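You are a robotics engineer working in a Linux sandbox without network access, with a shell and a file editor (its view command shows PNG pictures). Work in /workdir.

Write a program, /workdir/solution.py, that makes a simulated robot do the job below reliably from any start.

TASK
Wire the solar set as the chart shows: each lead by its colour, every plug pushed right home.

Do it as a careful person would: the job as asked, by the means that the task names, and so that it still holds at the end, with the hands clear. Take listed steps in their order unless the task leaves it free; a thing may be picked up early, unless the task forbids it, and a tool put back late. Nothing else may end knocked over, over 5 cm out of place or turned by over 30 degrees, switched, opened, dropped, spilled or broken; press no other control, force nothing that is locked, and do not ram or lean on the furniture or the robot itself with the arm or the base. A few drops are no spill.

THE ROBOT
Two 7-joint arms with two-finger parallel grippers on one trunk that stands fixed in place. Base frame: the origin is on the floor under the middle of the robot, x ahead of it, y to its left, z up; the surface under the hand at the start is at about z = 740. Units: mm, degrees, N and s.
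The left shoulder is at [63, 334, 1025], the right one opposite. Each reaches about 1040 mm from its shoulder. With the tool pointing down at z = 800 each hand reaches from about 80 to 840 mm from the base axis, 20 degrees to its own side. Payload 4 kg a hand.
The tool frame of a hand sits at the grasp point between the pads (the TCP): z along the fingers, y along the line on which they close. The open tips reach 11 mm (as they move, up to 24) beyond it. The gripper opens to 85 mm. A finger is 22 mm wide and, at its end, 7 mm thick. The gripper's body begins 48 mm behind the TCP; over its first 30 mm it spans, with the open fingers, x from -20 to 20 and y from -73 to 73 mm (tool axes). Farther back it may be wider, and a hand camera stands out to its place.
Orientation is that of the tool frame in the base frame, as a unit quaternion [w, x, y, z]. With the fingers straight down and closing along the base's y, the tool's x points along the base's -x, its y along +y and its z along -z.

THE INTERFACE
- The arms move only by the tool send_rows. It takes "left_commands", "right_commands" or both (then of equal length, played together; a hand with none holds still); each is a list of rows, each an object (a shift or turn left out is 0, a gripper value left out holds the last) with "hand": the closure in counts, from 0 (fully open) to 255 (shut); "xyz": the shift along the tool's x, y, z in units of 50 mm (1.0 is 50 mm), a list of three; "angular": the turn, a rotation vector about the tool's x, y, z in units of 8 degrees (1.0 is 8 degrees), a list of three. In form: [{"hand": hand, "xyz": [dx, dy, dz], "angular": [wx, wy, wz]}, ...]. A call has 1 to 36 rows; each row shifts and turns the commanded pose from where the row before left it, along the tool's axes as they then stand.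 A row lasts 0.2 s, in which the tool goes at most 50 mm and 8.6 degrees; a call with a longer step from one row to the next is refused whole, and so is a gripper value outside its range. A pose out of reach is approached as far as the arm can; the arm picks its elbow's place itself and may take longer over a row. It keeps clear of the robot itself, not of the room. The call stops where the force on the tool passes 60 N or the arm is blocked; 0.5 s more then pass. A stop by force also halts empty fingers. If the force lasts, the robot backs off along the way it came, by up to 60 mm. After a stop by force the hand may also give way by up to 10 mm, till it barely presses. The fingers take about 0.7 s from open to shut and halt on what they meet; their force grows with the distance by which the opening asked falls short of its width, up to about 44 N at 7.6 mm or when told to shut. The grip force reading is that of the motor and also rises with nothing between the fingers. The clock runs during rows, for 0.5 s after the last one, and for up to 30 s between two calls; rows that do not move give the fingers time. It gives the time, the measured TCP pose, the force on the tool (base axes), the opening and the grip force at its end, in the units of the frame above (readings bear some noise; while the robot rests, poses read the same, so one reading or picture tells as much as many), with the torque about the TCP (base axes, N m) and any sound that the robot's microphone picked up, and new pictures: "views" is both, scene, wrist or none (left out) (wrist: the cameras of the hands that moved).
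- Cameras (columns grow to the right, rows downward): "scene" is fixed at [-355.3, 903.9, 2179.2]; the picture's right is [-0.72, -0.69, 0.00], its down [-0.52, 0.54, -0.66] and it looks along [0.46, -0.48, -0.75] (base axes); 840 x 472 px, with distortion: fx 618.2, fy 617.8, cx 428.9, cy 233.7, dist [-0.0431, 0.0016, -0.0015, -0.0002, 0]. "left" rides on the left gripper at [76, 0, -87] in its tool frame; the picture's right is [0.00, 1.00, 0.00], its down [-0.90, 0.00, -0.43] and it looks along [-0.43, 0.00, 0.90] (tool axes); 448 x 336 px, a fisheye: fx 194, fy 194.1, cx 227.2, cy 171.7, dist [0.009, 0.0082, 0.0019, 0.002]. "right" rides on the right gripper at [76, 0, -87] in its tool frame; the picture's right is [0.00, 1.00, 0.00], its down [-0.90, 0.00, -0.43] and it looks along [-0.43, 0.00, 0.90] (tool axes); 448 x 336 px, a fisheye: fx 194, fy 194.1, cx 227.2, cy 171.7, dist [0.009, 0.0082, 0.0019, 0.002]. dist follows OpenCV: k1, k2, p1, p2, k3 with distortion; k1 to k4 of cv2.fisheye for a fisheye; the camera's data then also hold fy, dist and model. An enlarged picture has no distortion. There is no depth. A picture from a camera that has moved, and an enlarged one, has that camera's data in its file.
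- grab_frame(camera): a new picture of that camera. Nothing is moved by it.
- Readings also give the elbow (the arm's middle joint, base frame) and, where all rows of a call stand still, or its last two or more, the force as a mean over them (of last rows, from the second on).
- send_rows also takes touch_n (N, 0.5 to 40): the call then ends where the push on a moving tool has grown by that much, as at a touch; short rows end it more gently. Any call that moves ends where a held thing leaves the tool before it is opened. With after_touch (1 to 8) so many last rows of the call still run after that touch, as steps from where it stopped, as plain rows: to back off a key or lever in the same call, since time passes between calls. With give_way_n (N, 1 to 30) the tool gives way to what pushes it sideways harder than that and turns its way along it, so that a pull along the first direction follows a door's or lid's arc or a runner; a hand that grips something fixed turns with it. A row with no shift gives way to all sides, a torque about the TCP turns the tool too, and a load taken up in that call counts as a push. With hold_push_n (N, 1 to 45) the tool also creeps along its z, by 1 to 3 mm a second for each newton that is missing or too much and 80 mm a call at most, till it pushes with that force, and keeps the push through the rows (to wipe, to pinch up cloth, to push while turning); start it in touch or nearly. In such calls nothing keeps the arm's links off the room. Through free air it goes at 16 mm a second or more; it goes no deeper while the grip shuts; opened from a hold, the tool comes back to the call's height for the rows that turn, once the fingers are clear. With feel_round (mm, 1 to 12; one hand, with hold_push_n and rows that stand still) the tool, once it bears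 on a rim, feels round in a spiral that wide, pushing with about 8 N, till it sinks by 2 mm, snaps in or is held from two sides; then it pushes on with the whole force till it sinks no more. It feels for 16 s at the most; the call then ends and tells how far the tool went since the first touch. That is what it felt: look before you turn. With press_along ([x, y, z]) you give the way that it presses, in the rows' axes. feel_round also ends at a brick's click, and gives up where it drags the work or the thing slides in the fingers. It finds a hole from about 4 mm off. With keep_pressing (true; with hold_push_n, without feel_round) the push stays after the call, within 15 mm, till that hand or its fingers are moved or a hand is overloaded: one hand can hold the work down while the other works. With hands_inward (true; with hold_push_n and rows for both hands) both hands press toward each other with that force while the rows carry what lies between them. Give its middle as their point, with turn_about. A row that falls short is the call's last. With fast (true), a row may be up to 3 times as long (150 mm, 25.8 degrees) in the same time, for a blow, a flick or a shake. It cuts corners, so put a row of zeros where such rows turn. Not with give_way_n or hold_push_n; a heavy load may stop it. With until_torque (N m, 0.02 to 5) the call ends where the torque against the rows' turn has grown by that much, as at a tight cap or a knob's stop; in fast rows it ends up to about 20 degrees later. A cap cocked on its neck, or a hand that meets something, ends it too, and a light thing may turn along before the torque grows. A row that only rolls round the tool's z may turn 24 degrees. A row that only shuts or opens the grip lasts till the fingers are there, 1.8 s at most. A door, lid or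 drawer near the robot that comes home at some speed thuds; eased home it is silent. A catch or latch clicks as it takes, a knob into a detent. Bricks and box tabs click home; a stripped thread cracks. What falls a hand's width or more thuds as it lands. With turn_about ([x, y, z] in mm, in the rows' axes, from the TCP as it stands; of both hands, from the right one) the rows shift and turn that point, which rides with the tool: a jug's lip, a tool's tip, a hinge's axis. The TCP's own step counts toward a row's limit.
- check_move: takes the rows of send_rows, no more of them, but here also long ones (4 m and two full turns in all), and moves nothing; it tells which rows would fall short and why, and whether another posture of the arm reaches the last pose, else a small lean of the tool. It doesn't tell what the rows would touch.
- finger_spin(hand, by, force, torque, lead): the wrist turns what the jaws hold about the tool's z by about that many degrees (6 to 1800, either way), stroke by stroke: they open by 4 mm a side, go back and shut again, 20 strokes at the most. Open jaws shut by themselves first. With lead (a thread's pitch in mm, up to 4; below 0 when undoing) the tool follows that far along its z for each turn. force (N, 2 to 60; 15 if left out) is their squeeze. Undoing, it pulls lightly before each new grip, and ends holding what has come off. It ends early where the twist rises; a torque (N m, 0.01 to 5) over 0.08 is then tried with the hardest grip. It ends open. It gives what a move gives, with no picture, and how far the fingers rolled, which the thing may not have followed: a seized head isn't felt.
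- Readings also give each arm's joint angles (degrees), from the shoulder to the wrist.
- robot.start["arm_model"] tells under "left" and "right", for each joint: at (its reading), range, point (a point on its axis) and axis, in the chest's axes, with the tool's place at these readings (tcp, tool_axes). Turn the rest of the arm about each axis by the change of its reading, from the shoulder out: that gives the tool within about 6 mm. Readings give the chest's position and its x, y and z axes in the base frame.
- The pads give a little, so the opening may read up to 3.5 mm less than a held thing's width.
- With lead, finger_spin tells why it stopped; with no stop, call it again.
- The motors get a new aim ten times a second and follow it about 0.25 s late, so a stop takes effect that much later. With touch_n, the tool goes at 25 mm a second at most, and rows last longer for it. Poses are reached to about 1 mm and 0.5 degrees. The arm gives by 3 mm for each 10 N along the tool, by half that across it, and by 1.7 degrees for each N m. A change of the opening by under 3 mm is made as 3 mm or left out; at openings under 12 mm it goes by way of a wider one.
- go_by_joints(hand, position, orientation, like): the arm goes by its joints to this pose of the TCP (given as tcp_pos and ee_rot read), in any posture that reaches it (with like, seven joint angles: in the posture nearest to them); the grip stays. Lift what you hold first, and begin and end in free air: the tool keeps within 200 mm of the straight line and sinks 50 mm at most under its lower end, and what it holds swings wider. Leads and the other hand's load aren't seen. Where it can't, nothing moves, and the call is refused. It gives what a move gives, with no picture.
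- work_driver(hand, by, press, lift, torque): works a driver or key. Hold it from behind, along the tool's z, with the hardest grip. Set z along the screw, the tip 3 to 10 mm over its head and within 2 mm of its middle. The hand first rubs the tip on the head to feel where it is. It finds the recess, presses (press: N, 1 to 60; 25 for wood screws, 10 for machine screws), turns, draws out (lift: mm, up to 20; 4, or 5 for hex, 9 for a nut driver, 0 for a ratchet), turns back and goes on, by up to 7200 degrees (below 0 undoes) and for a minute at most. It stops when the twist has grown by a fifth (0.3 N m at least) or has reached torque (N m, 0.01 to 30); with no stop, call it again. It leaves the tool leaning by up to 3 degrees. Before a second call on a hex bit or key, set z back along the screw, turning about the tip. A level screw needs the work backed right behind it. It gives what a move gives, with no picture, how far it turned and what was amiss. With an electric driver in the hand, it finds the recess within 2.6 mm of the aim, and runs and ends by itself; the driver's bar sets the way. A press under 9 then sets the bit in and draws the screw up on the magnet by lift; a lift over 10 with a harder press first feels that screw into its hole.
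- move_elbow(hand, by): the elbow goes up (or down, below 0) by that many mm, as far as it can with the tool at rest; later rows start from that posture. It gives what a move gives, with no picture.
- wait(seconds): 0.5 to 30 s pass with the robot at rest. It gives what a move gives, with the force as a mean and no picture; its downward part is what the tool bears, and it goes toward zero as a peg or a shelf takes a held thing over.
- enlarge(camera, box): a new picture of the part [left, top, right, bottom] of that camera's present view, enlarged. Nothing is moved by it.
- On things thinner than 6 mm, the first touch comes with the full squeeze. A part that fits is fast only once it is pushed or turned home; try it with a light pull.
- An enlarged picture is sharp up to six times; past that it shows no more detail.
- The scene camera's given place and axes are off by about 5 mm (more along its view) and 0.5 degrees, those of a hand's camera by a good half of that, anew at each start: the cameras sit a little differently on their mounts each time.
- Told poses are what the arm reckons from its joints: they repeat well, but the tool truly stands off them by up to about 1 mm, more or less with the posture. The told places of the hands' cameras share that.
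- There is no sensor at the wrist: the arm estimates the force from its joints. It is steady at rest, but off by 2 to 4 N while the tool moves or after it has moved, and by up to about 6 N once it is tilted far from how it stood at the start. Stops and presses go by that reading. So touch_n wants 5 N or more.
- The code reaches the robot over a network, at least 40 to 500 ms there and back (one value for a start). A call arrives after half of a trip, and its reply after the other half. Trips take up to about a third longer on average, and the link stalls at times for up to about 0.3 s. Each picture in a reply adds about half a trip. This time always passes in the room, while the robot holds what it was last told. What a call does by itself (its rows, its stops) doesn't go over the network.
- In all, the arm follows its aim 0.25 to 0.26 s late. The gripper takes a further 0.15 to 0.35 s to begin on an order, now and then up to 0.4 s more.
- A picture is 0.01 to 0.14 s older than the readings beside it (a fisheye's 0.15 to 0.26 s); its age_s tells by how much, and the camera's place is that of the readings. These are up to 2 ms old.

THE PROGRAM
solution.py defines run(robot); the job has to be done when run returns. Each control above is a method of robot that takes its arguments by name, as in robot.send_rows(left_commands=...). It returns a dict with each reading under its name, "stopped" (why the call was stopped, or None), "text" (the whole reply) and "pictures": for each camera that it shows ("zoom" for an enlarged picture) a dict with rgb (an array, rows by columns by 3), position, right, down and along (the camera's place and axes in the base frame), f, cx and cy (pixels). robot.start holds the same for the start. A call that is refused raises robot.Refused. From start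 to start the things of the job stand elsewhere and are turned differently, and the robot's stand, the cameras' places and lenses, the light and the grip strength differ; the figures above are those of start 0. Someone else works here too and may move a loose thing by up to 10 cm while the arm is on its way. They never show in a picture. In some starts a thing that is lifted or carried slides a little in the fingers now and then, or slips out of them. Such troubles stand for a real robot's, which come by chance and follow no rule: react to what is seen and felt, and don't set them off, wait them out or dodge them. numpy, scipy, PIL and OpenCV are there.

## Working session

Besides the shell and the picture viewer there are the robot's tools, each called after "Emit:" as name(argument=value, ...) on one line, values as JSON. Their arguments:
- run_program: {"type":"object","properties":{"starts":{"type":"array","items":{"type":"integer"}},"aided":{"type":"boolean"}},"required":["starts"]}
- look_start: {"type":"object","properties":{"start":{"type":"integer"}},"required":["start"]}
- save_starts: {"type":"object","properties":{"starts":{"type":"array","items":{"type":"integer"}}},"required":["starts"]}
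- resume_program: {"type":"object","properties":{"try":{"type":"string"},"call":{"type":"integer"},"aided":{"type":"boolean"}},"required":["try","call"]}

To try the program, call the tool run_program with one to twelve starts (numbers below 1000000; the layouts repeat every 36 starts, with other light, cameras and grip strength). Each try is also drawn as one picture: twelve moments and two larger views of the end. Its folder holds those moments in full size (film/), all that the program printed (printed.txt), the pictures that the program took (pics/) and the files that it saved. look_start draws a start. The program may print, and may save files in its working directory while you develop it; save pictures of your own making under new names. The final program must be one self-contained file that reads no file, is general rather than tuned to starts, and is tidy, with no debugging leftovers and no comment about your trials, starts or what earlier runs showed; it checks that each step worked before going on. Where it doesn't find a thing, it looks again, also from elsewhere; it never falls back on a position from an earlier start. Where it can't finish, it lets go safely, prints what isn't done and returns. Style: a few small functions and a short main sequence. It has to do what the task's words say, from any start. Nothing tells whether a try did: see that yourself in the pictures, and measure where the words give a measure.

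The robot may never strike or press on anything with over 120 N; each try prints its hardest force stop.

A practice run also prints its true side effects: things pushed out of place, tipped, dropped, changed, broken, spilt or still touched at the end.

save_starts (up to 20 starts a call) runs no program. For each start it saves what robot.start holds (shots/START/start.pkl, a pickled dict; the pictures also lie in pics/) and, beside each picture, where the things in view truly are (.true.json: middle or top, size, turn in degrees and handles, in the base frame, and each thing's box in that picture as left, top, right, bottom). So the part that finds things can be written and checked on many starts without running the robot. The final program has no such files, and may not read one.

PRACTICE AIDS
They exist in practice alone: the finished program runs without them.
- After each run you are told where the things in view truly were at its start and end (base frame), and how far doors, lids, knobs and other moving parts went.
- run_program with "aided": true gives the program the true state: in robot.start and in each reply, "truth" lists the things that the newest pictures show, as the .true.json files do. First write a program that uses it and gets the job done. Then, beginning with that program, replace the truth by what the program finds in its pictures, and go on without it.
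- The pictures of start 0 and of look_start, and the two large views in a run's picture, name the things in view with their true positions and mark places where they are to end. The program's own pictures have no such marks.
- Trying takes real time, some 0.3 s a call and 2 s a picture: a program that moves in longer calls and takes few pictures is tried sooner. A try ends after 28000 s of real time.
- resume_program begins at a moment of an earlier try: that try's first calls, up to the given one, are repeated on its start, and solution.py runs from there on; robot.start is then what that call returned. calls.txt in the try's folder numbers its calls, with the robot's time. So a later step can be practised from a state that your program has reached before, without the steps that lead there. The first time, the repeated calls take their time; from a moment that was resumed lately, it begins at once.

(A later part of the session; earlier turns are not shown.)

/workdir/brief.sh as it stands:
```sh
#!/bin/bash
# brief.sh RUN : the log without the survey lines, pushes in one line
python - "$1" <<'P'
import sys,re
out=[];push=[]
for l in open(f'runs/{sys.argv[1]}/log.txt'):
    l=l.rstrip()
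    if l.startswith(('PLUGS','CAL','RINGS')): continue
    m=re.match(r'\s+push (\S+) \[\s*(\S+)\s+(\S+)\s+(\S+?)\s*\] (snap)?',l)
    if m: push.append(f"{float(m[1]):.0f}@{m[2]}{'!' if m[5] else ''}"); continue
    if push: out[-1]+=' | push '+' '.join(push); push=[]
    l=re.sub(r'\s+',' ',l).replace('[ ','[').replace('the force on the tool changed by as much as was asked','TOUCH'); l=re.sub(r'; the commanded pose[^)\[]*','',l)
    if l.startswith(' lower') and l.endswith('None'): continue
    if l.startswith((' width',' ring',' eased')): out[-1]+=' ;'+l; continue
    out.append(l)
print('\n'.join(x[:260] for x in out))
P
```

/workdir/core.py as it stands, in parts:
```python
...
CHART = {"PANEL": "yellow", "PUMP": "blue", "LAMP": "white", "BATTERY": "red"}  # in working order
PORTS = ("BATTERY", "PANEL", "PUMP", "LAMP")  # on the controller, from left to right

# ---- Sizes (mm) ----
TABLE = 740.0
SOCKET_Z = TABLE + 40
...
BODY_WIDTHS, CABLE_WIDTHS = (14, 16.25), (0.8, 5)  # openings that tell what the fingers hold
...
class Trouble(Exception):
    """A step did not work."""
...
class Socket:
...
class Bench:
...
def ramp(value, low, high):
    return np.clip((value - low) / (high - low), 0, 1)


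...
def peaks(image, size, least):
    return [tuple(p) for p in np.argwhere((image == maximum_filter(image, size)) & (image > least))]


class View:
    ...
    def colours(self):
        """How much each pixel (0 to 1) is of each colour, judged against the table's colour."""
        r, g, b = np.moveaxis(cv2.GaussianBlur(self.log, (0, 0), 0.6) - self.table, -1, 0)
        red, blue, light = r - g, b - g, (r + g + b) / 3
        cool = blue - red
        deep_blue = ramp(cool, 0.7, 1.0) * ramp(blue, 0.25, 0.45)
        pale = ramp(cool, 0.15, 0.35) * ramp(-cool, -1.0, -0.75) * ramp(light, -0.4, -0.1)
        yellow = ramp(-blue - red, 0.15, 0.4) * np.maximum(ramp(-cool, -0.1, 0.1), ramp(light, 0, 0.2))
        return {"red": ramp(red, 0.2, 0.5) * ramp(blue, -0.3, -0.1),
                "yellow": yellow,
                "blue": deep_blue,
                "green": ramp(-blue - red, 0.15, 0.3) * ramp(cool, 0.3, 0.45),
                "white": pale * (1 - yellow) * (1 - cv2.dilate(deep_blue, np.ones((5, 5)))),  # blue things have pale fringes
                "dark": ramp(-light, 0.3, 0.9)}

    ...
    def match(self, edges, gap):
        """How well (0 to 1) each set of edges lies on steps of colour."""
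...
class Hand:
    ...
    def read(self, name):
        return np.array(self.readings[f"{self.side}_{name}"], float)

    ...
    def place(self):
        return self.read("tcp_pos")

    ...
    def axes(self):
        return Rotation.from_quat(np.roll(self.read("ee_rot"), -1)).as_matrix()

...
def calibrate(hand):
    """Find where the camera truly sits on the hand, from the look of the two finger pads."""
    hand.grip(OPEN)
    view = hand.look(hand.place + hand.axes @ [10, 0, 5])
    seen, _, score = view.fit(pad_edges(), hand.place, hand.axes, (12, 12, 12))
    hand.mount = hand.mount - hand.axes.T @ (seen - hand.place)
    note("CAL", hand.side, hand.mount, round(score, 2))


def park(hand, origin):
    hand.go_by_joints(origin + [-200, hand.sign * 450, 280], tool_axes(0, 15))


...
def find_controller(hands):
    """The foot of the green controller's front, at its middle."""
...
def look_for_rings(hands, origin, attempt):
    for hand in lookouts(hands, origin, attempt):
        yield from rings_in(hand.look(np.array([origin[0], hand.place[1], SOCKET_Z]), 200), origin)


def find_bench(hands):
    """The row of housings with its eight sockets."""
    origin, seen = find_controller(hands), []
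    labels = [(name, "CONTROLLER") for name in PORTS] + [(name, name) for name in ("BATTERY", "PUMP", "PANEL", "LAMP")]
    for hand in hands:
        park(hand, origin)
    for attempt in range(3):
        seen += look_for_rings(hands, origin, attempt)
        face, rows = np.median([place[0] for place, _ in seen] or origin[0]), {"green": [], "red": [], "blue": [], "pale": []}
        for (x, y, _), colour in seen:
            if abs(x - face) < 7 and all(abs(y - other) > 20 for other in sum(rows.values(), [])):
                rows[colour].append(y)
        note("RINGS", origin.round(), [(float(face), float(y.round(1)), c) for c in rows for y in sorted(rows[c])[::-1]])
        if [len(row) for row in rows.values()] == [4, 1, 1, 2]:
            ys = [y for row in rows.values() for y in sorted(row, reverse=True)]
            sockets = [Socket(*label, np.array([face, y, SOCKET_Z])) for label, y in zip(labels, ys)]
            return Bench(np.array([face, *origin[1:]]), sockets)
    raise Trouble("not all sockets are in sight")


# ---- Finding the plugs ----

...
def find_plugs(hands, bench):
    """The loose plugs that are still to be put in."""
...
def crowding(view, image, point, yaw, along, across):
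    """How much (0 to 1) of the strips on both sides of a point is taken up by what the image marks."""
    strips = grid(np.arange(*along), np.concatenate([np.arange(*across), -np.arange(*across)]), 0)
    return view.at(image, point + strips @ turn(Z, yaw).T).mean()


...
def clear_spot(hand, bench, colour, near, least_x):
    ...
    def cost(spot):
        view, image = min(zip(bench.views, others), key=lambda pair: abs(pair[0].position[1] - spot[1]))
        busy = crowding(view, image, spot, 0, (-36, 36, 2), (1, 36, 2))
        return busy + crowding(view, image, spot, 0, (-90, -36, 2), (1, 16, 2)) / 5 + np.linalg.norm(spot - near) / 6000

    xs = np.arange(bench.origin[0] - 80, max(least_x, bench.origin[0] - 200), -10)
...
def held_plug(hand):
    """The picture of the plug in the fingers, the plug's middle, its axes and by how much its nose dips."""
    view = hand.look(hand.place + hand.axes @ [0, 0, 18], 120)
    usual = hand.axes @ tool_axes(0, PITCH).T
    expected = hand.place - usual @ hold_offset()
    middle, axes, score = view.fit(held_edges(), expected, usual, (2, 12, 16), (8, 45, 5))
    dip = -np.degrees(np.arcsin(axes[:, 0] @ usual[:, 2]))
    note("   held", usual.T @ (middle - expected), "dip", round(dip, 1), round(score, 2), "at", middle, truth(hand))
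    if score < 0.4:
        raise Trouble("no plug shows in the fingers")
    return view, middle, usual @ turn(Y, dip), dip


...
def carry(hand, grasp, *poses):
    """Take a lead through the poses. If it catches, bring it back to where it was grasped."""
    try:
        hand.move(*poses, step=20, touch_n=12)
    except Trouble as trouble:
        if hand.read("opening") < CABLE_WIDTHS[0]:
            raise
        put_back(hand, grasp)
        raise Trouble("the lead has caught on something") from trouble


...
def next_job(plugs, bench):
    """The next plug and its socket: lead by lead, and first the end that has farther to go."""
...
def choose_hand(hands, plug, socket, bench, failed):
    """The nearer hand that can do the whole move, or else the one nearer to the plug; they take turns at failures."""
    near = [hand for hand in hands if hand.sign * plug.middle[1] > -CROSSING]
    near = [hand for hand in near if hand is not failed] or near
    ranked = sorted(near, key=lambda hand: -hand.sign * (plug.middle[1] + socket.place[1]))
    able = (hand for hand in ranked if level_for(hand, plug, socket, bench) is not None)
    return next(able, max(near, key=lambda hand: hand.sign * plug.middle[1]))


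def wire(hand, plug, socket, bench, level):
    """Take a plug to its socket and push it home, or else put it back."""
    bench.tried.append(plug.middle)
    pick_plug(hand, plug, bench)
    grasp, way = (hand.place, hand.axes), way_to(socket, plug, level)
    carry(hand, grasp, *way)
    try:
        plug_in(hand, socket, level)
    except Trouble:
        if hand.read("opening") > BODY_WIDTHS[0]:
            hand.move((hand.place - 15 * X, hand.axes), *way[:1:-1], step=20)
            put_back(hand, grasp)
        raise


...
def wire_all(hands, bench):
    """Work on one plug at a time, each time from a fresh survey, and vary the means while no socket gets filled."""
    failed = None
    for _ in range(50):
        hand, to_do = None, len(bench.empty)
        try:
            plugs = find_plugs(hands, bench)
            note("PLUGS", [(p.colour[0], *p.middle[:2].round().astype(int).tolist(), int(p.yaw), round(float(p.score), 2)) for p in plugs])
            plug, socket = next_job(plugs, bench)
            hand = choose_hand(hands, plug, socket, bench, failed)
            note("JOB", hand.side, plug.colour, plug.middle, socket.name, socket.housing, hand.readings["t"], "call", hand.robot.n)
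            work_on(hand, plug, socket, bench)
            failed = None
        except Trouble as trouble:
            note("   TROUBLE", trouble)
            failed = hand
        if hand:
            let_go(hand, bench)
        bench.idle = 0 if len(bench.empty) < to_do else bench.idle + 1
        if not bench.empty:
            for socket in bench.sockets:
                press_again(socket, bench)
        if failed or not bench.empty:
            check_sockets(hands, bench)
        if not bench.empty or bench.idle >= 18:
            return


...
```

Emit:
run_program(starts=[32,33,34,35,36,38,765,9050,123456,500008,86425,654322])

```text
start 32: the program ran to its end; ended at 1278 s after 726 calls; force stops 0; side effects: none; picture: runs/022_start32/film.png
truly, at the start (base frame, mm): yellow lead middle [466.0, 1.0, 743.0]; yellow plug middle [540.0, 86.0, 748.0], turned -83.0 degrees; yellow plug middle [558.0, -63.0, 748.0], turned -83.0 degrees; red lead middle [468.0, -278.0, 743.0]; red plug middle [561.0, -216.0, 748.0], turned -98.0 degrees; red plug middle [539.0, -364.0, 748.0], turned -98.0 degrees; white lead middle [360.0, 460.0, 742.0]; white plug middle [471.0, 477.0, 748.0], turned -124.0 degrees; white plug middle [388.0, 352.0, 748.0], turned -123.0 degrees; blue lead middle [348.0, 98.0, 743.0]; blue plug middle [419.0, 185.0, 748.0], turned -82.0 degrees; blue plug middle [441.0, 36.0, 748.0], turned -81.0 degrees
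truly, at the end (base frame, mm): yellow lead middle [513.0, 284.0, 751.0]; yellow plug middle [591.0, 460.0, 780.0], turned -90.0 degrees; yellow plug middle [591.0, 124.0, 780.0], turned -90.0 degrees; red lead middle [500.0, 216.0, 758.0]; red plug middle [591.0, 295.0, 780.0], turned -91.0 degrees; red plug middle [591.0, 172.0, 780.0], turned -90.0 degrees; white lead middle [509.0, -27.0, 753.0]; white plug middle [591.0, 28.0, 780.0], turned -90.0 degrees; white plug middle [591.0, -85.0, 780.0], turned -90.0 degrees; blue lead middle [508.0, -84.0, 754.0]; blue plug middle [591.0, 76.0, 780.0], turned -90.0 degrees; blue plug middle [591.0, -235.0, 780.0], turned -89.0 degrees

start 33: the program ran to its end; ended at 937 s after 545 calls; force stops 0; side effects: none; picture: runs/022_start33/film.png
truly, at the start (base frame, mm): yellow lead middle [442.0, -79.0, 743.0]; yellow plug middle [527.0, -6.0, 748.0], turned -91.0 degrees; yellow plug middle [525.0, -156.0, 748.0], turned -91.0 degrees; red lead middle [425.0, -504.0, 743.0]; red plug middle [463.0, -399.0, 748.0], turned -62.0 degrees; red plug middle [533.0, -531.0, 748.0], turned -62.0 degrees; white lead middle [366.0, 151.0, 743.0]; white plug middle [457.0, 217.0, 748.0], turned -96.0 degrees; white plug middle [441.0, 68.0, 748.0], turned -96.0 degrees; blue lead middle [395.0, -39.0, 744.0]; blue plug middle [483.0, 30.0, 748.0], turned -94.0 degrees; blue plug middle [473.0, -120.0, 748.0], turned -92.0 degrees
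truly, at the end (base frame, mm): yellow lead middle [503.0, 42.0, 752.0]; yellow plug middle [591.0, 260.0, 780.0], turned -90.0 degrees; yellow plug middle [591.0, -76.0, 780.0], turned -90.0 degrees; red lead middle [510.0, 31.0, 753.0]; red plug middle [591.0, 95.0, 780.0], turned -90.0 degrees; red plug middle [591.0, -28.0, 780.0], turned -90.0 degrees; white lead middle [512.0, -226.0, 752.0]; white plug middle [591.0, -172.0, 780.0], turned -90.0 degrees; white plug middle [591.0, -285.0, 780.0], turned -90.0 degrees; blue lead middle [505.0, -223.0, 756.0]; blue plug middle [591.0, -124.0, 780.0], turned -90.0 degrees; blue plug middle [591.0, -435.0, 780.0], turned -90.0 degrees

start 34: the program ran to its end; ended at 1256 s after 647 calls; force stops 0; side effects: none; picture: runs/022_start34/film.png
truly, at the start (base frame, mm): yellow lead middle [500.0, -147.0, 743.0]; yellow plug middle [532.0, -40.0, 748.0], turned -59.0 degrees; yellow plug middle [610.0, -169.0, 748.0], turned -55.0 degrees; red lead middle [446.0, -268.0, 743.0]; red plug middle [533.0, -197.0, 748.0], turned -93.0 degrees; red plug middle [525.0, -348.0, 748.0], turned -93.0 degrees; white lead middle [437.0, 329.0, 743.0]; white plug middle [471.0, 435.0, 748.0], turned -60.0 degrees; white plug middle [546.0, 306.0, 748.0], turned -60.0 degrees; blue lead middle [457.0, 149.0, 743.0]; blue plug middle [564.0, 184.0, 748.0], turned -114.0 degrees; blue plug middle [503.0, 47.0, 748.0], turned -114.0 degrees
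truly, at the end (base frame, mm): yellow lead middle [559.0, 229.0, 751.0]; yellow plug middle [641.0, 410.0, 780.0], turned -90.0 degrees; yellow plug middle [641.0, 74.0, 780.0], turned -90.0 degrees; red lead middle [560.0, 179.0, 754.0]; red plug middle [641.0, 245.0, 780.0], turned -90.0 degrees; red plug middle [641.0, 122.0, 780.0], turned -90.0 degrees; white lead middle [558.0, -81.0, 755.0]; white plug middle [641.0, -22.0, 780.0], turned -90.0 degrees; white plug middle [641.0, -135.0, 780.0], turned -90.0 degrees; blue lead middle [561.0, -118.0, 752.0]; blue plug middle [641.0, 26.0, 780.0], turned -90.0 degrees; blue plug middle [641.0, -285.0, 780.0], turned -90.0 degrees

start 35: the program ran to its end; ended at 1060 s after 614 calls; force stops 0; side effects: none; picture: runs/022_start35/film.png
truly, at the start (base frame, mm): yellow lead middle [478.0, -66.0, 743.0]; yellow plug middle [572.0, -5.0, 748.0], turned -99.0 degrees; yellow plug middle [549.0, -154.0, 748.0], turned -99.0 degrees; red lead middle [554.0, -293.0, 743.0]; red plug middle [658.0, -252.0, 748.0], turned -111.0 degrees; red plug middle [605.0, -392.0, 748.0], turned -111.0 degrees; white lead middle [526.0, 343.0, 743.0]; white plug middle [599.0, 428.0, 748.0], turned -83.0 degrees; white plug middle [617.0, 279.0, 748.0], turned -83.0 degrees; blue lead middle [578.0, 213.0, 743.0]; blue plug middle [661.0, 315.0, 748.0], turned -95.0 degrees; blue plug middle [653.0, 153.0, 748.0], turned -100.0 degrees
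truly, at the end (base frame, mm): yellow lead middle [607.0, 233.0, 752.0]; yellow plug middle [691.0, 410.0, 780.0], turned -90.0 degrees; yellow plug middle [691.0, 74.0, 780.0], turned -90.0 degrees; red lead middle [610.0, 178.0, 754.0]; red plug middle [691.0, 245.0, 780.0], turned -90.0 degrees; red plug middle [691.0, 122.0, 780.0], turned -90.0 degrees; white lead middle [610.0, -68.0, 753.0]; white plug middle [691.0, -22.0, 780.0], turned -90.0 degrees; white plug middle [691.0, -135.0, 780.0], turned -90.0 degrees; blue lead middle [622.0, -137.0, 753.0]; blue plug middle [691.0, 26.0, 780.0], turned -90.0 degrees; blue plug middle [691.0, -285.0, 780.0], turned -89.0 degrees

start 36: the program ran to its end; ended at 1183 s after 577 calls; force stops 0; side effects: none; picture: runs/022_start36/film.png
truly, at the start (base frame, mm): yellow lead middle [396.0, -65.0, 743.0]; yellow plug middle [416.0, 46.0, 748.0], turned -52.0 degrees; yellow plug middle [508.0, -73.0, 748.0], turned -52.0 degrees; red lead middle [460.0, -307.0, 743.0]; red plug middle [512.0, -207.0, 748.0], turned -70.0 degrees; red plug middle [565.0, -348.0, 748.0], turned -70.0 degrees; white lead middle [461.0, 454.0, 743.0]; white plug middle [521.0, 549.0, 748.0], turned -74.0 degrees; white plug middle [562.0, 405.0, 748.0], turned -74.0 degrees; blue lead middle [401.0, 140.0, 743.0]; blue plug middle [438.0, 191.0, 748.0], turned -57.0 degrees; blue plug middle [520.0, 65.0, 748.0], turned -57.0 degrees
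truly, at the end (base frame, mm): yellow lead middle [508.0, 285.0, 752.0]; yellow plug middle [591.0, 460.0, 780.0], turned -90.0 degrees; yellow plug middle [591.0, 124.0, 780.0], turned -90.0 degrees; red lead middle [511.0, 232.0, 754.0]; red plug middle [591.0, 295.0, 780.0], turned -90.0 degrees; red plug middle [591.0, 172.0, 780.0], turned -90.0 degrees; white lead middle [485.0, -6.0, 762.0]; white plug middle [591.0, 28.0, 780.0], turned -90.0 degrees; white plug middle [591.0, -85.0, 780.0], turned -89.0 degrees; blue lead middle [524.0, -36.0, 752.0]; blue plug middle [591.0, 76.0, 780.0], turned -90.0 degrees; blue plug middle [591.0, -235.0, 780.0], turned -90.0 degrees

start 38: the program ran to its end; ended at 1125 s after 646 calls; force stops 0; side effects: none; picture: runs/022_start38/film.png
truly, at the start (base frame, mm): yellow lead middle [436.0, -151.0, 743.0]; yellow plug middle [461.0, -42.0, 748.0], turned -55.0 degrees; yellow plug middle [548.0, -164.0, 748.0], turned -55.0 degrees; red lead middle [516.0, -365.0, 743.0]; red plug middle [556.0, -261.0, 748.0], turned -63.0 degrees; red plug middle [624.0, -394.0, 748.0], turned -63.0 degrees; white lead middle [472.0, 485.0, 743.0]; white plug middle [583.0, 498.0, 748.0], turned -125.0 degrees; white plug middle [496.0, 376.0, 748.0], turned -125.0 degrees; blue lead middle [415.0, 181.0, 743.0]; blue plug middle [520.0, 219.0, 748.0], turned -112.0 degrees; blue plug middle [465.0, 80.0, 748.0], turned -112.0 degrees
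truly, at the end (base frame, mm): yellow lead middle [508.0, 241.0, 751.0]; yellow plug middle [591.0, 410.0, 780.0], turned -90.0 degrees; yellow plug middle [591.0, 74.0, 780.0], turned -90.0 degrees; red lead middle [516.0, 168.0, 753.0]; red plug middle [591.0, 245.0, 780.0], turned -90.0 degrees; red plug middle [591.0, 122.0, 780.0], turned -90.0 degrees; white lead middle [505.0, -50.0, 759.0]; white plug middle [591.0, -22.0, 780.0], turned -90.0 degrees; white plug middle [591.0, -135.0, 780.0], turned -90.0 degrees; blue lead middle [513.0, -128.0, 752.0]; blue plug middle [591.0, 26.0, 780.0], turned -90.0 degrees; blue plug middle [591.0, -285.0, 780.0], turned -90.0 degrees

start 765: the program ran to its end; ended at 1166 s after 649 calls; force stops 0; side effects: none; picture: runs/022_start765/film.png
truly, at the start (base frame, mm): yellow lead middle [492.0, -78.0, 743.0]; yellow plug middle [586.0, -17.0, 748.0], turned -99.0 degrees; yellow plug middle [562.0, -165.0, 748.0], turned -99.0 degrees; red lead middle [569.0, -261.0, 743.0]; red plug middle [630.0, -152.0, 748.0], turned -80.0 degrees; red plug middle [657.0, -299.0, 748.0], turned -79.0 degrees; white lead middle [596.0, 478.0, 743.0]; white plug middle [703.0, 511.0, 748.0], turned -115.0 degrees; white plug middle [640.0, 375.0, 748.0], turned -115.0 degrees; blue lead middle [551.0, 179.0, 743.0]; blue plug middle [593.0, 283.0, 748.0], turned -64.0 degrees; blue plug middle [660.0, 148.0, 748.0], turned -64.0 degrees
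truly, at the end (base frame, mm): yellow lead middle [609.0, 240.0, 753.0]; yellow plug middle [691.0, 410.0, 780.0], turned -90.0 degrees; yellow plug middle [691.0, 74.0, 780.0], turned -90.0 degrees; red lead middle [614.0, 158.0, 753.0]; red plug middle [691.0, 245.0, 780.0], turned -90.0 degrees; red plug middle [691.0, 122.0, 780.0], turned -90.0 degrees; white lead middle [617.0, -69.0, 753.0]; white plug middle [691.0, -22.0, 780.0], turned -89.0 degrees; white plug middle [691.0, -135.0, 780.0], turned -90.0 degrees; blue lead middle [620.0, -113.0, 752.0]; blue plug middle [691.0, 26.0, 780.0], turned -90.0 degrees; blue plug middle [691.0, -285.0, 780.0], turned -89.0 degrees

start 9050: the program ran to its end; ended at 1279 s after 751 calls; force stops 0; side effects: none; picture: runs/022_start9050/film.png
truly, at the start (base frame, mm): yellow lead middle [512.0, -73.0, 743.0]; yellow plug middle [573.0, 20.0, 748.0], turned -75.0 degrees; yellow plug middle [611.0, -125.0, 748.0], turned -75.0 degrees; red lead middle [551.0, -326.0, 743.0]; red plug middle [647.0, -268.0, 748.0], turned -101.0 degrees; red plug middle [618.0, -415.0, 748.0], turned -101.0 degrees; white lead middle [543.0, 410.0, 743.0]; white plug middle [621.0, 490.0, 748.0], turned -87.0 degrees; white plug middle [630.0, 340.0, 748.0], turned -87.0 degrees; blue lead middle [553.0, 107.0, 743.0]; blue plug middle [618.0, 199.0, 748.0], turned -77.0 degrees; blue plug middle [651.0, 52.0, 748.0], turned -77.0 degrees
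truly, at the end (base frame, mm): yellow lead middle [615.0, 238.0, 751.0]; yellow plug middle [691.0, 410.0, 780.0], turned -89.0 degrees; yellow plug middle [691.0, 74.0, 779.0], turned -90.0 degrees; red lead middle [613.0, 181.0, 754.0]; red plug middle [691.0, 245.0, 780.0], turned -90.0 degrees; red plug middle [691.0, 122.0, 780.0], turned -90.0 degrees; white lead middle [598.0, -61.0, 763.0]; white plug middle [691.0, -22.0, 780.0], turned -90.0 degrees; white plug middle [691.0, -135.0, 780.0], turned -90.0 degrees; blue lead middle [615.0, -131.0, 751.0]; blue plug middle [691.0, 26.0, 780.0], turned -90.0 degrees; blue plug middle [691.0, -285.0, 780.0], turned -90.0 degrees

start 123456: the program ran to its end; ended at 1297 s after 781 calls; force stops 0; side effects: none; picture: runs/022_start123456/film.png
truly, at the start (base frame, mm): yellow lead middle [368.0, -155.0, 743.0]; yellow plug middle [475.0, -122.0, 748.0], turned -115.0 degrees; yellow plug middle [412.0, -258.0, 748.0], turned -115.0 degrees; red lead middle [394.0, -314.0, 743.0]; red plug middle [501.0, -281.0, 748.0], turned -115.0 degrees; red plug middle [438.0, -417.0, 748.0], turned -115.0 degrees; white lead middle [414.0, 255.0, 743.0]; white plug middle [503.0, 323.0, 748.0], turned -95.0 degrees; white plug middle [491.0, 174.0, 748.0], turned -95.0 degrees; blue lead middle [342.0, 85.0, 743.0]; blue plug middle [423.0, 163.0, 748.0], turned -88.0 degrees; blue plug middle [427.0, 13.0, 748.0], turned -88.0 degrees
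truly, at the end (base frame, mm): yellow lead middle [462.0, 137.0, 752.0]; yellow plug middle [541.0, 310.0, 780.0], turned -90.0 degrees; yellow plug middle [541.0, -26.0, 780.0], turned -90.0 degrees; red lead middle [437.0, 70.0, 787.0]; red plug middle [541.0, 145.0, 780.0], turned -90.0 degrees; red plug middle [541.0, 22.0, 780.0], turned -91.0 degrees; white lead middle [461.0, -175.0, 753.0]; white plug middle [541.0, -122.0, 780.0], turned -90.0 degrees; white plug middle [541.0, -235.0, 780.0], turned -90.0 degrees; blue lead middle [461.0, -236.0, 752.0]; blue plug middle [541.0, -74.0, 780.0], turned -90.0 degrees; blue plug middle [541.0, -385.0, 780.0], turned -90.0 degrees

start 500008: the program ran to its end; ended at 1045 s after 609 calls; force stops 0; side effects: none; picture: runs/022_start500008/film.png
truly, at the start (base frame, mm): yellow lead middle [468.0, -41.0, 743.0]; yellow plug middle [576.0, -8.0, 748.0], turned -111.0 degrees; yellow plug middle [514.0, -144.0, 748.0], turned -114.0 degrees; red lead middle [482.0, -337.0, 743.0]; red plug middle [518.0, -230.0, 748.0], turned -61.0 degrees; red plug middle [591.0, -361.0, 748.0], turned -61.0 degrees; white lead middle [462.0, 304.0, 743.0]; white plug middle [499.0, 410.0, 748.0], turned -62.0 degrees; white plug middle [570.0, 277.0, 748.0], turned -62.0 degrees; blue lead middle [480.0, 85.0, 743.0]; blue plug middle [531.0, 183.0, 748.0], turned -69.0 degrees; blue plug middle [588.0, 44.0, 748.0], turned -66.0 degrees
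truly, at the end (base frame, mm): yellow lead middle [559.0, 191.0, 753.0]; yellow plug middle [641.0, 360.0, 780.0], turned -90.0 degrees; yellow plug middle [641.0, 24.0, 780.0], turned -90.0 degrees; red lead middle [561.0, 116.0, 752.0]; red plug middle [641.0, 195.0, 780.0], turned -90.0 degrees; red plug middle [641.0, 72.0, 780.0], turned -90.0 degrees; white lead middle [565.0, -126.0, 754.0]; white plug middle [641.0, -72.0, 780.0], turned -90.0 degrees; white plug middle [641.0, -185.0, 780.0], turned -90.0 degrees; blue lead middle [560.0, -172.0, 752.0]; blue plug middle [641.0, -24.0, 780.0], turned -90.0 degrees; blue plug middle [641.0, -335.0, 780.0], turned -90.0 degrees

start 86425: the program ran to its end; ended at 1301 s after 619 calls; force stops 0; side effects: none; picture: runs/022_start86425/film.png
truly, at the start (base frame, mm): yellow lead middle [336.0, -207.0, 743.0]; yellow plug middle [428.0, -143.0, 748.0], turned -98.0 degrees; yellow plug middle [408.0, -292.0, 748.0], turned -98.0 degrees; red lead middle [350.0, -432.0, 743.0]; red plug middle [441.0, -366.0, 748.0], turned -96.0 degrees; red plug middle [425.0, -515.0, 748.0], turned -96.0 degrees; white lead middle [426.0, 213.0, 743.0]; white plug middle [483.0, 309.0, 748.0], turned -72.0 degrees; white plug middle [528.0, 166.0, 748.0], turned -72.0 degrees; blue lead middle [339.0, -38.0, 743.0]; blue plug middle [382.0, 66.0, 748.0], turned -64.0 degrees; blue plug middle [447.0, -69.0, 748.0], turned -64.0 degrees
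truly, at the end (base frame, mm): yellow lead middle [463.0, 93.0, 752.0]; yellow plug middle [541.0, 260.0, 780.0], turned -90.0 degrees; yellow plug middle [541.0, -76.0, 780.0], turned -90.0 degrees; red lead middle [446.0, 21.0, 762.0]; red plug middle [541.0, 95.0, 780.0], turned -90.0 degrees; red plug middle [541.0, -28.0, 780.0], turned -90.0 degrees; white lead middle [452.0, -206.0, 759.0]; white plug middle [541.0, -172.0, 780.0], turned -90.0 degrees; white plug middle [541.0, -285.0, 780.0], turned -90.0 degrees; blue lead middle [459.0, -280.0, 752.0]; blue plug middle [541.0, -124.0, 780.0], turned -90.0 degrees; blue plug middle [541.0, -435.0, 780.0], turned -90.0 degrees

start 654322: the program ran to its end; ended at 1010 s after 575 calls; force stops 0; side effects: none; picture: runs/022_start654322/film.png
truly, at the start (base frame, mm): yellow lead middle [462.0, -39.0, 743.0]; yellow plug middle [511.0, 61.0, 748.0], turned -68.0 degrees; yellow plug middle [568.0, -78.0, 748.0], turned -68.0 degrees; red lead middle [563.0, -316.0, 743.0]; red plug middle [636.0, -231.0, 748.0], turned -83.0 degrees; red plug middle [655.0, -379.0, 748.0], turned -83.0 degrees; white lead middle [494.0, 373.0, 743.0]; white plug middle [600.0, 410.0, 748.0], turned -113.0 degrees; white plug middle [542.0, 272.0, 748.0], turned -113.0 degrees; blue lead middle [491.0, 50.0, 744.0]; blue plug middle [506.0, 164.0, 748.0], turned -51.0 degrees; blue plug middle [606.0, 50.0, 748.0], turned -45.0 degrees
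truly, at the end (base frame, mm): yellow lead middle [607.0, 232.0, 752.0]; yellow plug middle [691.0, 410.0, 780.0], turned -90.0 degrees; yellow plug middle [691.0, 74.0, 780.0], turned -90.0 degrees; red lead middle [613.0, 180.0, 754.0]; red plug middle [691.0, 245.0, 780.0], turned -91.0 degrees; red plug middle [691.0, 122.0, 780.0], turned -90.0 degrees; white lead middle [605.0, -52.0, 760.0]; white plug middle [691.0, -22.0, 780.0], turned -90.0 degrees; white plug middle [691.0, -135.0, 780.0], turned -90.0 degrees; blue lead middle [613.0, -126.0, 752.0]; blue plug middle [691.0, 26.0, 780.0], turned -90.0 degrees; blue plug middle [691.0, -285.0, 780.0], turned -90.0 degrees
```

```bash
cd /workdir; for r in runs/022_*; do echo "== $r"; cat $r/printed.txt; grep -E "TROUBLE|LOST|STOP|CRASH|GAVE|END" $r/log.txt | cut -c1-170; done
```

```text
== runs/022_start123456
   STOP 439 stopped in row 9 (right hand): the force on the tool changed by as much as was asked; the commanded pose now lies on the row's line, as far along as the tool 
   TROUBLE the lead has caught on something
END 1296.6 781 3128 {'send_rows': (365, 1079), 'enlarge': (54, 70), 'check_move': (178, 64), 'grab_frame': (66, 83), 'go_by_joints': (64, 322), 'send_rows_touch': (54, 14
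== runs/022_start32
   STOP 130 stopped in row 14 (left hand): the force on the tool changed by as much as was asked; the commanded pose now lies on the row's line, as far along as the tool 
   TROUBLE something lies under the fingers
   STOP 177 stopped in row 11 (left hand): the force on the tool changed by as much as was asked; the commanded pose now lies on the row's line, as far along as the tool 
END 1278.0 726 3043 {'send_rows': (355, 1111), 'enlarge': (51, 77), 'check_move': (147, 74), 'grab_frame': (62, 92), 'go_by_joints': (62, 333), 'send_rows_touch': (49, 13
== runs/022_start33
END 936.9 545 2585 {'send_rows': (294, 1021), 'enlarge': (38, 54), 'check_move': (94, 42), 'grab_frame': (42, 60), 'go_by_joints': (44, 234), 'send_rows_touch': (33, 1161
== runs/022_start34
END 1256.0 647 3049 {'send_rows': (328, 1139), 'enlarge': (44, 79), 'check_move': (124, 93), 'grab_frame': (54, 92), 'go_by_joints': (53, 255), 'send_rows_touch': (44, 13
== runs/022_start35
END 1060.4 614 2799 {'send_rows': (315, 1020), 'enlarge': (42, 65), 'check_move': (114, 53), 'grab_frame': (50, 71), 'go_by_joints': (50, 220), 'send_rows_touch': (42, 13
== runs/022_start36
END 1182.4 577 2845 {'send_rows': (301, 1064), 'enlarge': (40, 78), 'check_move': (105, 83), 'grab_frame': (46, 79), 'go_by_joints': (47, 273), 'send_rows_touch': (38, 12
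== runs/022_start38
END 1124.6 646 2830 {'send_rows': (324, 1000), 'enlarge': (45, 63), 'check_move': (125, 54), 'grab_frame': (54, 83), 'go_by_joints': (53, 266), 'send_rows_touch': (45, 13
== runs/022_start500008
END 1044.8 609 2684 {'send_rows': (313, 1034), 'enlarge': (42, 65), 'check_move': (114, 54), 'grab_frame': (50, 80), 'go_by_joints': (50, 243), 'send_rows_touch': (40, 11
== runs/022_start654322
END 1010.2 575 2621 {'send_rows': (302, 1065), 'enlarge': (40, 61), 'check_move': (104, 56), 'grab_frame': (46, 74), 'go_by_joints': (47, 219), 'send_rows_touch': (36, 11
== runs/022_start765
   TROUBLE the left hand finds no hold on the red lead
END 1166.0 649 2859 {'send_rows': (324, 1052), 'enlarge': (48, 77), 'check_move': (125, 77), 'grab_frame': (54, 83), 'go_by_joints': (56, 259), 'send_rows_touch': (40, 12
== runs/022_start86425
END 1301.2 619 2954 {'send_rows': (318, 1164), 'enlarge': (42, 84), 'check_move': (118, 125), 'grab_frame': (50, 95), 'go_by_joints': (50, 268), 'send_rows_touch': (41, 1
== runs/022_start9050
   STOP 163 stopped in row 11 (right hand): the force on the tool changed by as much as was asked; the commanded pose now lies on the row's line, as far along as the tool
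   TROUBLE something lies under the fingers
END 1279.4 751 3029 {'send_rows': (362, 1119), 'enlarge': (53, 77), 'check_move': (153, 69), 'grab_frame': (66, 90), 'go_by_joints': (64, 295), 'send_rows_touch': (53, 13
```

View /workdir/runs/022_start123456/film.png

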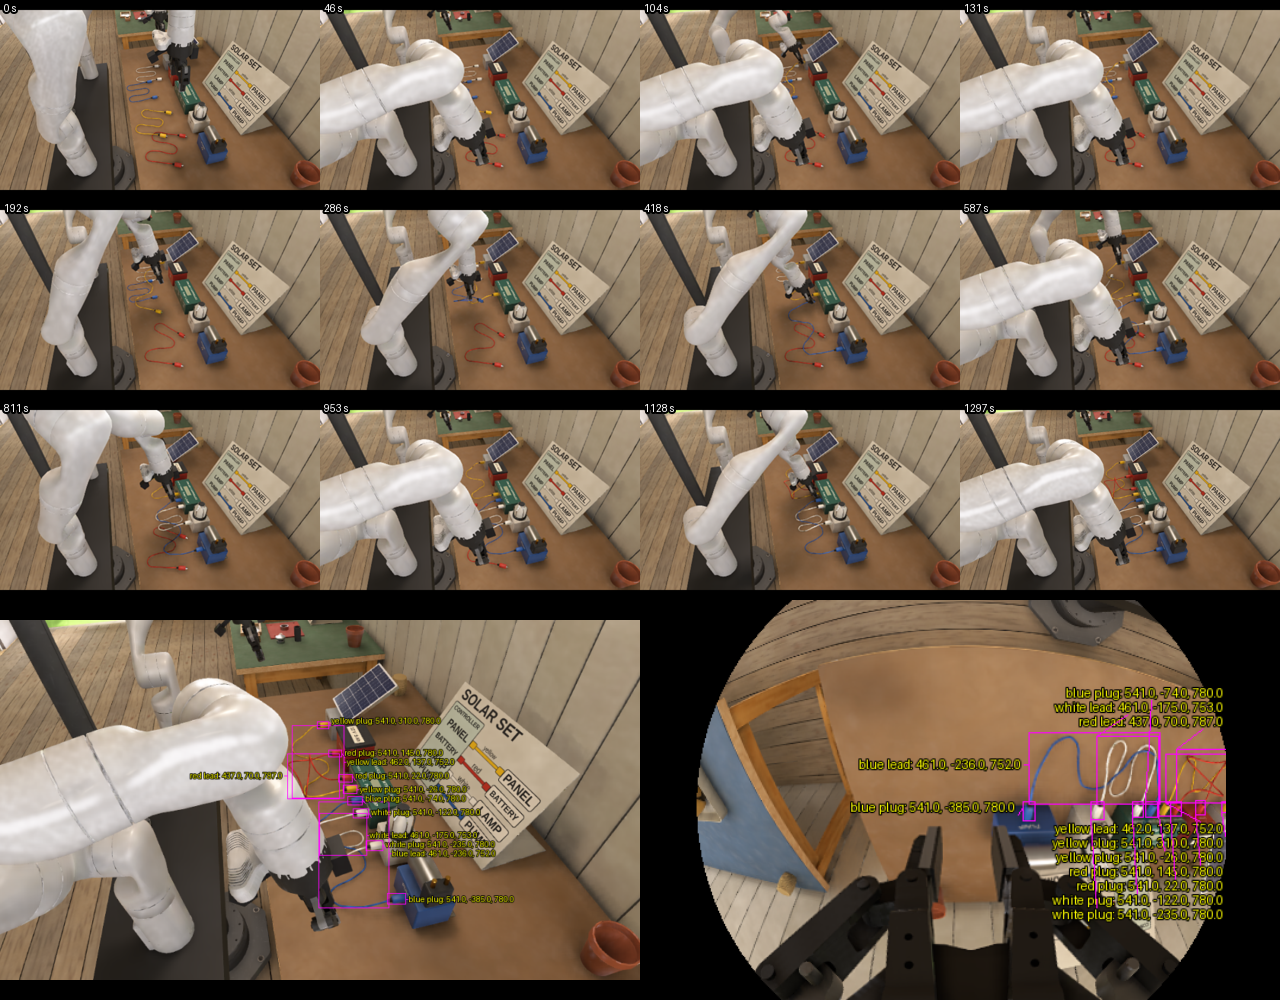

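```bash
cd /workdir && cp core.py tmp/core_v5.py && grep -h "^CAL" runs/02*/log.txt runs/019*/log.txt | awk '{print $NF}' | sort | uniq -c; echo; grep -h "  held" runs/02[12]*/log.txt | sed -E 's/.*dip [-0-9.]+ ([0-9.]+) at.*/\1/' | sort | uniq -c | head -20; awk 'length>118 {print FILENAME": "FNR": "length}' core.py; ./brief.sh 022_start123456 | grep -v "^ push" | cut -c1-200 | sed -n 1,90p
```

```text
      1 0.47
      1 0.48
      2 0.49
      3 0.5
      7 0.51
      9 0.52
      9 0.53
      6 0.54
      9 0.55
      9 0.56
      9 0.57
     12 0.58
      6 0.59
      5 0.6
      7 0.61
      1 0.63

      1 0.47
      5 0.51
      7 0.52
      6 0.53
     17 0.54
     10 0.55
     24 0.56
     29 0.57
     33 0.58
     32 0.59
     42 0.6
     35 0.61
     40 0.62
     38 0.63
     28 0.64
      6 0.65
     14 0.66
     13 0.67
      4 0.68
      2 0.69
core.py: 209: 125
core.py: 416: 119
core.py: 421: 126
core.py: 425: 121
core.py: 545: 120
core.py: 557: 119
core.py: 777: 122
core.py: 863: 152
core.py: 890: 139
core.py: 893: 131
JOB left yellow [477. -122.2 748. ] PANEL PANEL 53.7 call 41
 close [476.7 -122.7 748. ] -25 0.75 level 0.0
 crowd 0.0 under [] 20 ; width 15.6
 held [-2.8 0.2 0.5] dip 0.3 0.64 at [475. -122.2 748.9]
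 held [-2.5 0.1 0.1] dip 0.5 0.64 at [502.5 310.4 777.4] ; ring [555. 309.6 780.4] 0.76
JOB right yellow [417. -200.6 748. ] PANEL CONTROLLER 131.1 call 81
 close [416. -199.6 748. ] -76 0.62 level 0.0
 crowd 0.095 under [] 20
 pull [406. -155.7 744. ] -79 0 way 45 to [391.3 -82.2 810. ] ; width 2.4
 set down [425. -100. 748.] -30
JOB right yellow [425. -102.7 748. ] PANEL CONTROLLER 187.9 call 116
 close [425.1 -102.2 748. ] -36 0.67 level 0.0
 crowd 0.0 under [] 20 ; width 15.6
 held [-1.9 -0. -0.7] dip -0.2 0.6 at [424.7 -101. 747.7]
 held [-0.6 0. -1. ] dip -0.8 0.64 at [507.1 -25.5 775.6] ; ring [555. -26.2 780.4] 0.75
JOB right blue [429. 9.8 748. ] PUMP PUMP 256.3 call 157
 close [428.5 11. 748. ] 1 0.61 level 0.0
 crowd 0.0 under [40] 20
 pull [363.5 8.7 744. ] 4 0 way 65 to [268.7 2.3 810. ] ; width 3.2
 set down [425. -100. 748.] 1
JOB right blue [425. -97.6 748. ] PUMP PUMP 319.3 call 193
 close [425.4 -98.5 748. ] 6 0.63 level 0.0
 crowd 0.0 under [] 20 ; width 15.6
 held [-1.5 -0.2 0.5] dip 3.3 0.58 at [424.2 -99.9 748. ]
 held [-0.4 -0.1 0.3] dip 2.5 0.58 at [506.1 -386.5 777.7] ; ring [555. -385.4 779.3] 0.68
JOB right blue [461. -64.6 748. ] PUMP CONTROLLER 396.9 call 234
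 close [462. -68.4 748. ] 25 0.62 level 0.0
 crowd 0.0 under [] 20 ; width 15.6
 held [0.3 0. -1.4] dip 0.4 0.58 at [463. -68.6 747. ]
 held [0.5 -0.2 -1.3] dip 0.1 0.57 at [508. -73.9 775.2] ; ring [555. -74.3 780.1] 0.76
JOB right white [495. 174.4 748. ] LAMP LAMP 459.7 call 274
 close [494.3 174.4 748. ] -10 0.74 level 0.0
 crowd 0.088 under [40, 45, 50] 20
 pull [405. 183.9 744. ] -4 0 way 90 to [285.2 191.3 810. ] ; width 2.8
 set down [405. -56.4 748. ] -10
JOB right white [403. -64.6 748. ] LAMP LAMP 528.8 call 309
 close [402.4 -61.6 748. ] -15 0.72 level 0.0
 crowd 0.0 under [] 20 ; width 15.6
 held [-1.3 -0.2 -1.1] dip 0.3 0.62 at [401.6 -61.1 747.6]
 held [-1.7 -0.2 -0.7] dip 0.4 0.57 at [504.5 -236.6 777.3] ; ring [555. -235.1 779.9] 0.75
JOB left white [449. 212.4 748. ] LAMP CONTROLLER 600.4 call 350
 close [449.9 212.4 748. ] 60 0.72 level 0.0
 crowd 0.012 under [25, 30] 20
 pull [424.7 169.2 744. ] 57 0 way 50 to [381.3 102. 810. ] ; width 2.4
 set down [415. 106.6 748. ] 30
JOB right white [413. 104.8 748. ] LAMP CONTROLLER 655.0 call 385
 close [414.2 103.3 748. ] 50 0.66 level 0.0
 crowd 0.0 under [] 20 ; width 15.6
 held [-1.2 0.3 -0.8] dip 0.5 0.58 at [414.4 102.8 747.8]
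 held [-0. 0.1 -1.1] dip -0.1 0.64 at [505.7 -123.9 774.1] ; ring [555. -122. 779.9] 0.74
JOB right red [501. -277.4 748. ] BATTERY BATTERY 726.9 call 425
 close [500.3 -276.6 748. ] -50 0.51 level 0.0
 crowd 0.027 under [15, 20, 50, 55] 20
 pull [446.1 -318.7 744. ] 46 180 way 315 to [315. -637.8 810. ] ; width 3.2
 STOP 439 stopped in row 9 (right hand): TOUCH[0.4, 0.7, 0.2] [3.5, 1.9, 0.8]
 TROUBLE the lead has caught on something
JOB right red [501. -287.4 748. ] BATTERY BATTERY 807.0 call 473
 close [502.4 -286.3 748. ] -40 0.52 level 0.0
 crowd 0.059 under [15, 20, 75, 80] 20
 pull [378.9 -215.1 744. ] 56 0 way 160 to [315. -394. 810.] ; width 3.2
JOB right red [455. -329. 748.] BATTERY BATTERY 855.9 call 506
 close [453.2 -327.2 748. ] 25 0.55 level 0.0
 crowd 0.011 under [65] 20
 pull [325.3 -364.5 744. ] 40 0 way 135 to [315. -529.2 810. ] ; width 3.2
JOB right red [399. -435. 748.] BATTERY BATTERY 904.5 call 559
 close [398.9 -435.4 748. ] 48 0.57 level False
 pull [398.9 -435.4 748. ] 48 0 way 0 to [378.9 -457.7 810. ] ; width 15.6
 set down [415. -55.8 748. ] 30
JOB left red [417. -56.5 748. ] BATTERY BATTERY 970.5 call 596
 close [416.1 -56.6 748. ] 40 0.63 level 0.0 ; width 15.6
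 held [1.7 0.3 0. ] dip -0.1 0.59 at [416.3 -55.8 747.8]
 held [2.3 0.3 -0.1] dip -0.5 0.6 at [509.9 144.8 776.7] ; ring [555. 144.7 780.9] 0.74
JOB right red [385. -139.7 748. ] BATTERY CONTROLLER 1043.2 call 637
 close [384.7 -137.5 748. ] -28 0.59 level 0.0
 crowd 0.001 under [] 20 ; width 15.6
 held [-0.8 0.1 -0.4] dip -0.1 0.57 at [384.3 -137.4 747.4]
 held [0.6 0.1 -1. ] dip -0.9 0.57 at [508.7 20.5 776.4] ; ring [555. 22. 780.] 0.75
PRESS right BATTERY CONTROLLER 1095.8 call 662 ; width 15.6
PRESS right PANEL CONTROLLER 1120.3 call 675 ; width 15.6
PRESS right PUMP CONTROLLER 1146.0 call 688 ; width 15.6
PRESS right LAMP CONTROLLER 1171.0 call 701 ; width 15.6
PRESS left BATTERY BATTERY 1194.8 call 714 ; width 15.6
PRESS right PUMP PUMP 1216.5 call 727 ; width 15.6
PRESS left PANEL PANEL 1237.3 call 741 ; width 15.6
PRESS right LAMP LAMP 1257.2 call 754 ; width 15.6
END 1296.6 781 3128 {'send_rows': (365, 1079), 'enlarge': (54, 70), 'check_move': (178, 64), 'grab_frame': (66, 83), 'go_by_joints': (64, 322), 'send_rows_touch': (54, 1493)}
```

```bash
cd /workdir && python - <<'P'
import re
s=open('core.py').read()
s=''.join(l for l in s.splitlines(True) if not re.match(r'\s*note\(',l))
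def rep(a,b):
    global s
    assert s.count(a)==1,(a,s.count(a))
    s=s.replace(a,b)
rep('''        return {"red": ramp(red, 0.2, 0.5) * ramp(blue, -0.3, -0.1),''',
    '''        fringe = cv2.dilate(deep_blue, np.ones((5, 5)))  # blue things have pale edges
        return {"red": ramp(red, 0.2, 0.5) * ramp(blue, -0.3, -0.1),''')
rep('''pale * (1 - yellow) * (1 - cv2.dilate(deep_blue, np.ones((5, 5)))),  # blue things have pale fringes''','''pale * (1 - yellow) * (1 - fringe),''')
rep('''    hand.mount = hand.mount - hand.axes.T @ (seen - hand.place)
''','''    if score > 0.35:
        hand.mount = hand.mount - hand.axes.T @ (seen - hand.place)
''')
a=s.index('def find_bench(hands):'); b=s.index('# ---- Finding the plugs')
s=s[:a]+'''def sockets_from(rings):
    """The eight sockets, if the rings that lie in one row are just those; else None."""
    face, rows = np.median([place[0] for place, _ in rings]), {"green": [], "red": [], "blue": [], "pale": []}
    for (x, y, _), colour in rings:
        if abs(x - face) < 7 and all(abs(y - other) > 20 for other in sum(rows.values(), [])):
            rows[colour].append(y)
    if [len(row) for row in rows.values()] != [4, 1, 1, 2]:
        return None
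    ys = [y for row in rows.values() for y in sorted(row, reverse=True)]
    labels = [(name, "CONTROLLER") for name in PORTS] + [(name, name) for name in DEVICES]
    return [Socket(*label, np.array([face, y, SOCKET_Z])) for label, y in zip(labels, ys)]


def find_bench(hands):
    """The row of housings with its eight sockets."""
    origin, rings = find_controller(hands), []
    for hand in hands:
        park(hand, origin)
    for attempt in range(3):
        rings += look_for_rings(hands, origin, attempt)
        sockets = sockets_from(rings) if rings else None
        if sockets:
            return Bench(np.array([sockets[0].place[0], *origin[1:]]), sockets)
    raise Trouble("not all sockets are in sight")


'''+s[b:]
rep('''# on the controller, from left to right
''','''# on the controller, from left to right
DEVICES = ("BATTERY", "PUMP", "PANEL", "LAMP")  # the red housing, the blue one, the pale ones from left to right
''')
rep('''        return busy + crowding(view, image, spot, 0, (-90, -36, 2), (1, 16, 2)) / 5 + np.linalg.norm(spot - near) / 6000
''','''        behind = crowding(view, image, spot, 0, (-90, -36, 2), (1, 16, 2))
        return busy + behind / 5 + np.linalg.norm(spot - near) / 6000
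''')
rep('''    if score < 0.4:
        raise Trouble("no plug shows in the fingers")''','''    if score < 0.4 or hand.read("opening") < BODY_WIDTHS[0]:
        raise Trouble("no plug is in the fingers")''')
rep('''    """Work on one plug at a time, each time from a fresh survey, and vary the means while no socket gets filled."""''',
    '''    """Work on one plug at a time, from a fresh survey each; vary the means while no socket gets filled."""''')
rep('''    """The nearer hand that can do the whole move, or else the one nearer to the plug; they take turns at failures."""''',
    '''    """The nearer hand that can do the whole move, else the one nearer to the plug; after a failure, the other."""''')
rep('''            plugs = find_plugs(hands, bench)
            plug, socket = next_job(plugs, bench)
''','''            plug, socket = next_job(find_plugs(hands, bench), bench)
''')
rep('''        except Trouble as trouble:
            failed = hand
''','''        except Trouble:
            failed = hand
''')
open('final.py','w').write(s)
P
awk 'length>118 {print FILENAME": "FNR": "length}' final.py; python -m pyflakes final.py 2>&1 | head; grep -n "note\|truth" final.py; wc -l final.py; sed -n '/^def wire_all/,$p' final.py; grep -c "width" runs/022_start32/log.txt; grep -h "  width" runs/02[12]*/log.txt | awk '{print $2}' | sort -n | uniq -c
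```

```text
final.py: 565: 119
python3.13: No module named pyflakes
918 final.py
def wire_all(hands, bench):
    """Work on one plug at a time, from a fresh survey each; vary the means while no socket gets filled."""
    failed = None
    for _ in range(50):
        hand, to_do = None, len(bench.empty)
        try:
            plug, socket = next_job(find_plugs(hands, bench), bench)
            hand = choose_hand(hands, plug, socket, bench, failed)
            work_on(hand, plug, socket, bench)
            failed = None
        except Trouble:
            failed = hand
        if hand:
            let_go(hand, bench)
        bench.idle = 0 if len(bench.empty) < to_do else bench.idle + 1
        if not bench.empty:
            for socket in bench.sockets:
                press_again(socket, bench)
        if failed or not bench.empty:
            check_sockets(hands, bench)
        if not bench.empty or bench.idle >= 18:
            return


def run(robot):
    readings, bench = dict(robot.start), None
    hands = [Hand(robot, side, readings) for side in ("left", "right")]
    try:
        for hand in hands:
            calibrate(hand)
        bench = find_bench(hands)
        wire_all(hands, bench)
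    except (Trouble, robot.Refused) as trouble:
        print(f"Stopped: {trouble}.")
        for hand in hands:
            hand.grip(OPEN)
    if bench is None:
        print("Not done: no plug is in.")
    for socket in bench.empty if bench else []:
        print(f"Not done: the {socket.colour} plug is not in the {socket.name} socket of the {socket.housing}.")
22
      1 1.9
      1 2.2
      6 2.3
     10 2.4
      1 2.5
      1 2.6
      9 2.7
     13 2.8
     13 2.9
     14 3.1
     23 3.2
      8 3.3
      1 3.5
      3 3.6
     48 15.5
    278 15.6
     64 15.7
      2 16.0
```

```bash
cd /workdir && python - <<'P'
import glob,re,collections
c=collections.Counter(); peaks=[]
for f in sorted(glob.glob('runs/02[012]_*/log.txt')):
    mode=None; seq=[]
    for l in open(f):
        if l.startswith('JOB'): mode='job'
        if l.startswith('PRESS'): mode='press'
        m=re.match(r'\s+push (\S+) \[\s*(\S+)\s+(\S+)\s+(\S+?)\s*\] (snap)?',l)
        if m: seq.append((float(m[1]),float(m[2]),bool(m[5])))
        elif seq:
            sn=any(s for *_,s in seq); c[mode,sn]+=1
            if mode=='job' and not sn: print(f,[(round(a),b) for a,b,_ in seq])
            if mode=='press' and sn: print('press snap',f,[(round(a),b,s) for a,b,s in seq])
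            if mode=='press': peaks.append(max(a for a,_,_ in seq))
            seq=[]
print(c)
import numpy as np
print(np.percentile(peaks[-96:],[0,10,50,90,100]))
P
grep -h TROUBLE runs/02[012]*/log.txt | sed -E 's/\(.*//' | sort | uniq -c
```

```text
Counter({('job', True): 280, ('press', False): 192})
[18.6 19.7 22.3 24.5 28.9]
      2    TROUBLE something lies under the fingers
      2    TROUBLE the lead has caught on something
      2    TROUBLE the left hand finds no hold on the blue lead
      2    TROUBLE the left hand finds no hold on the red lead
      1    TROUBLE the red plug stands askew
      1    TROUBLE the right hand finds no hold on the white lead
```

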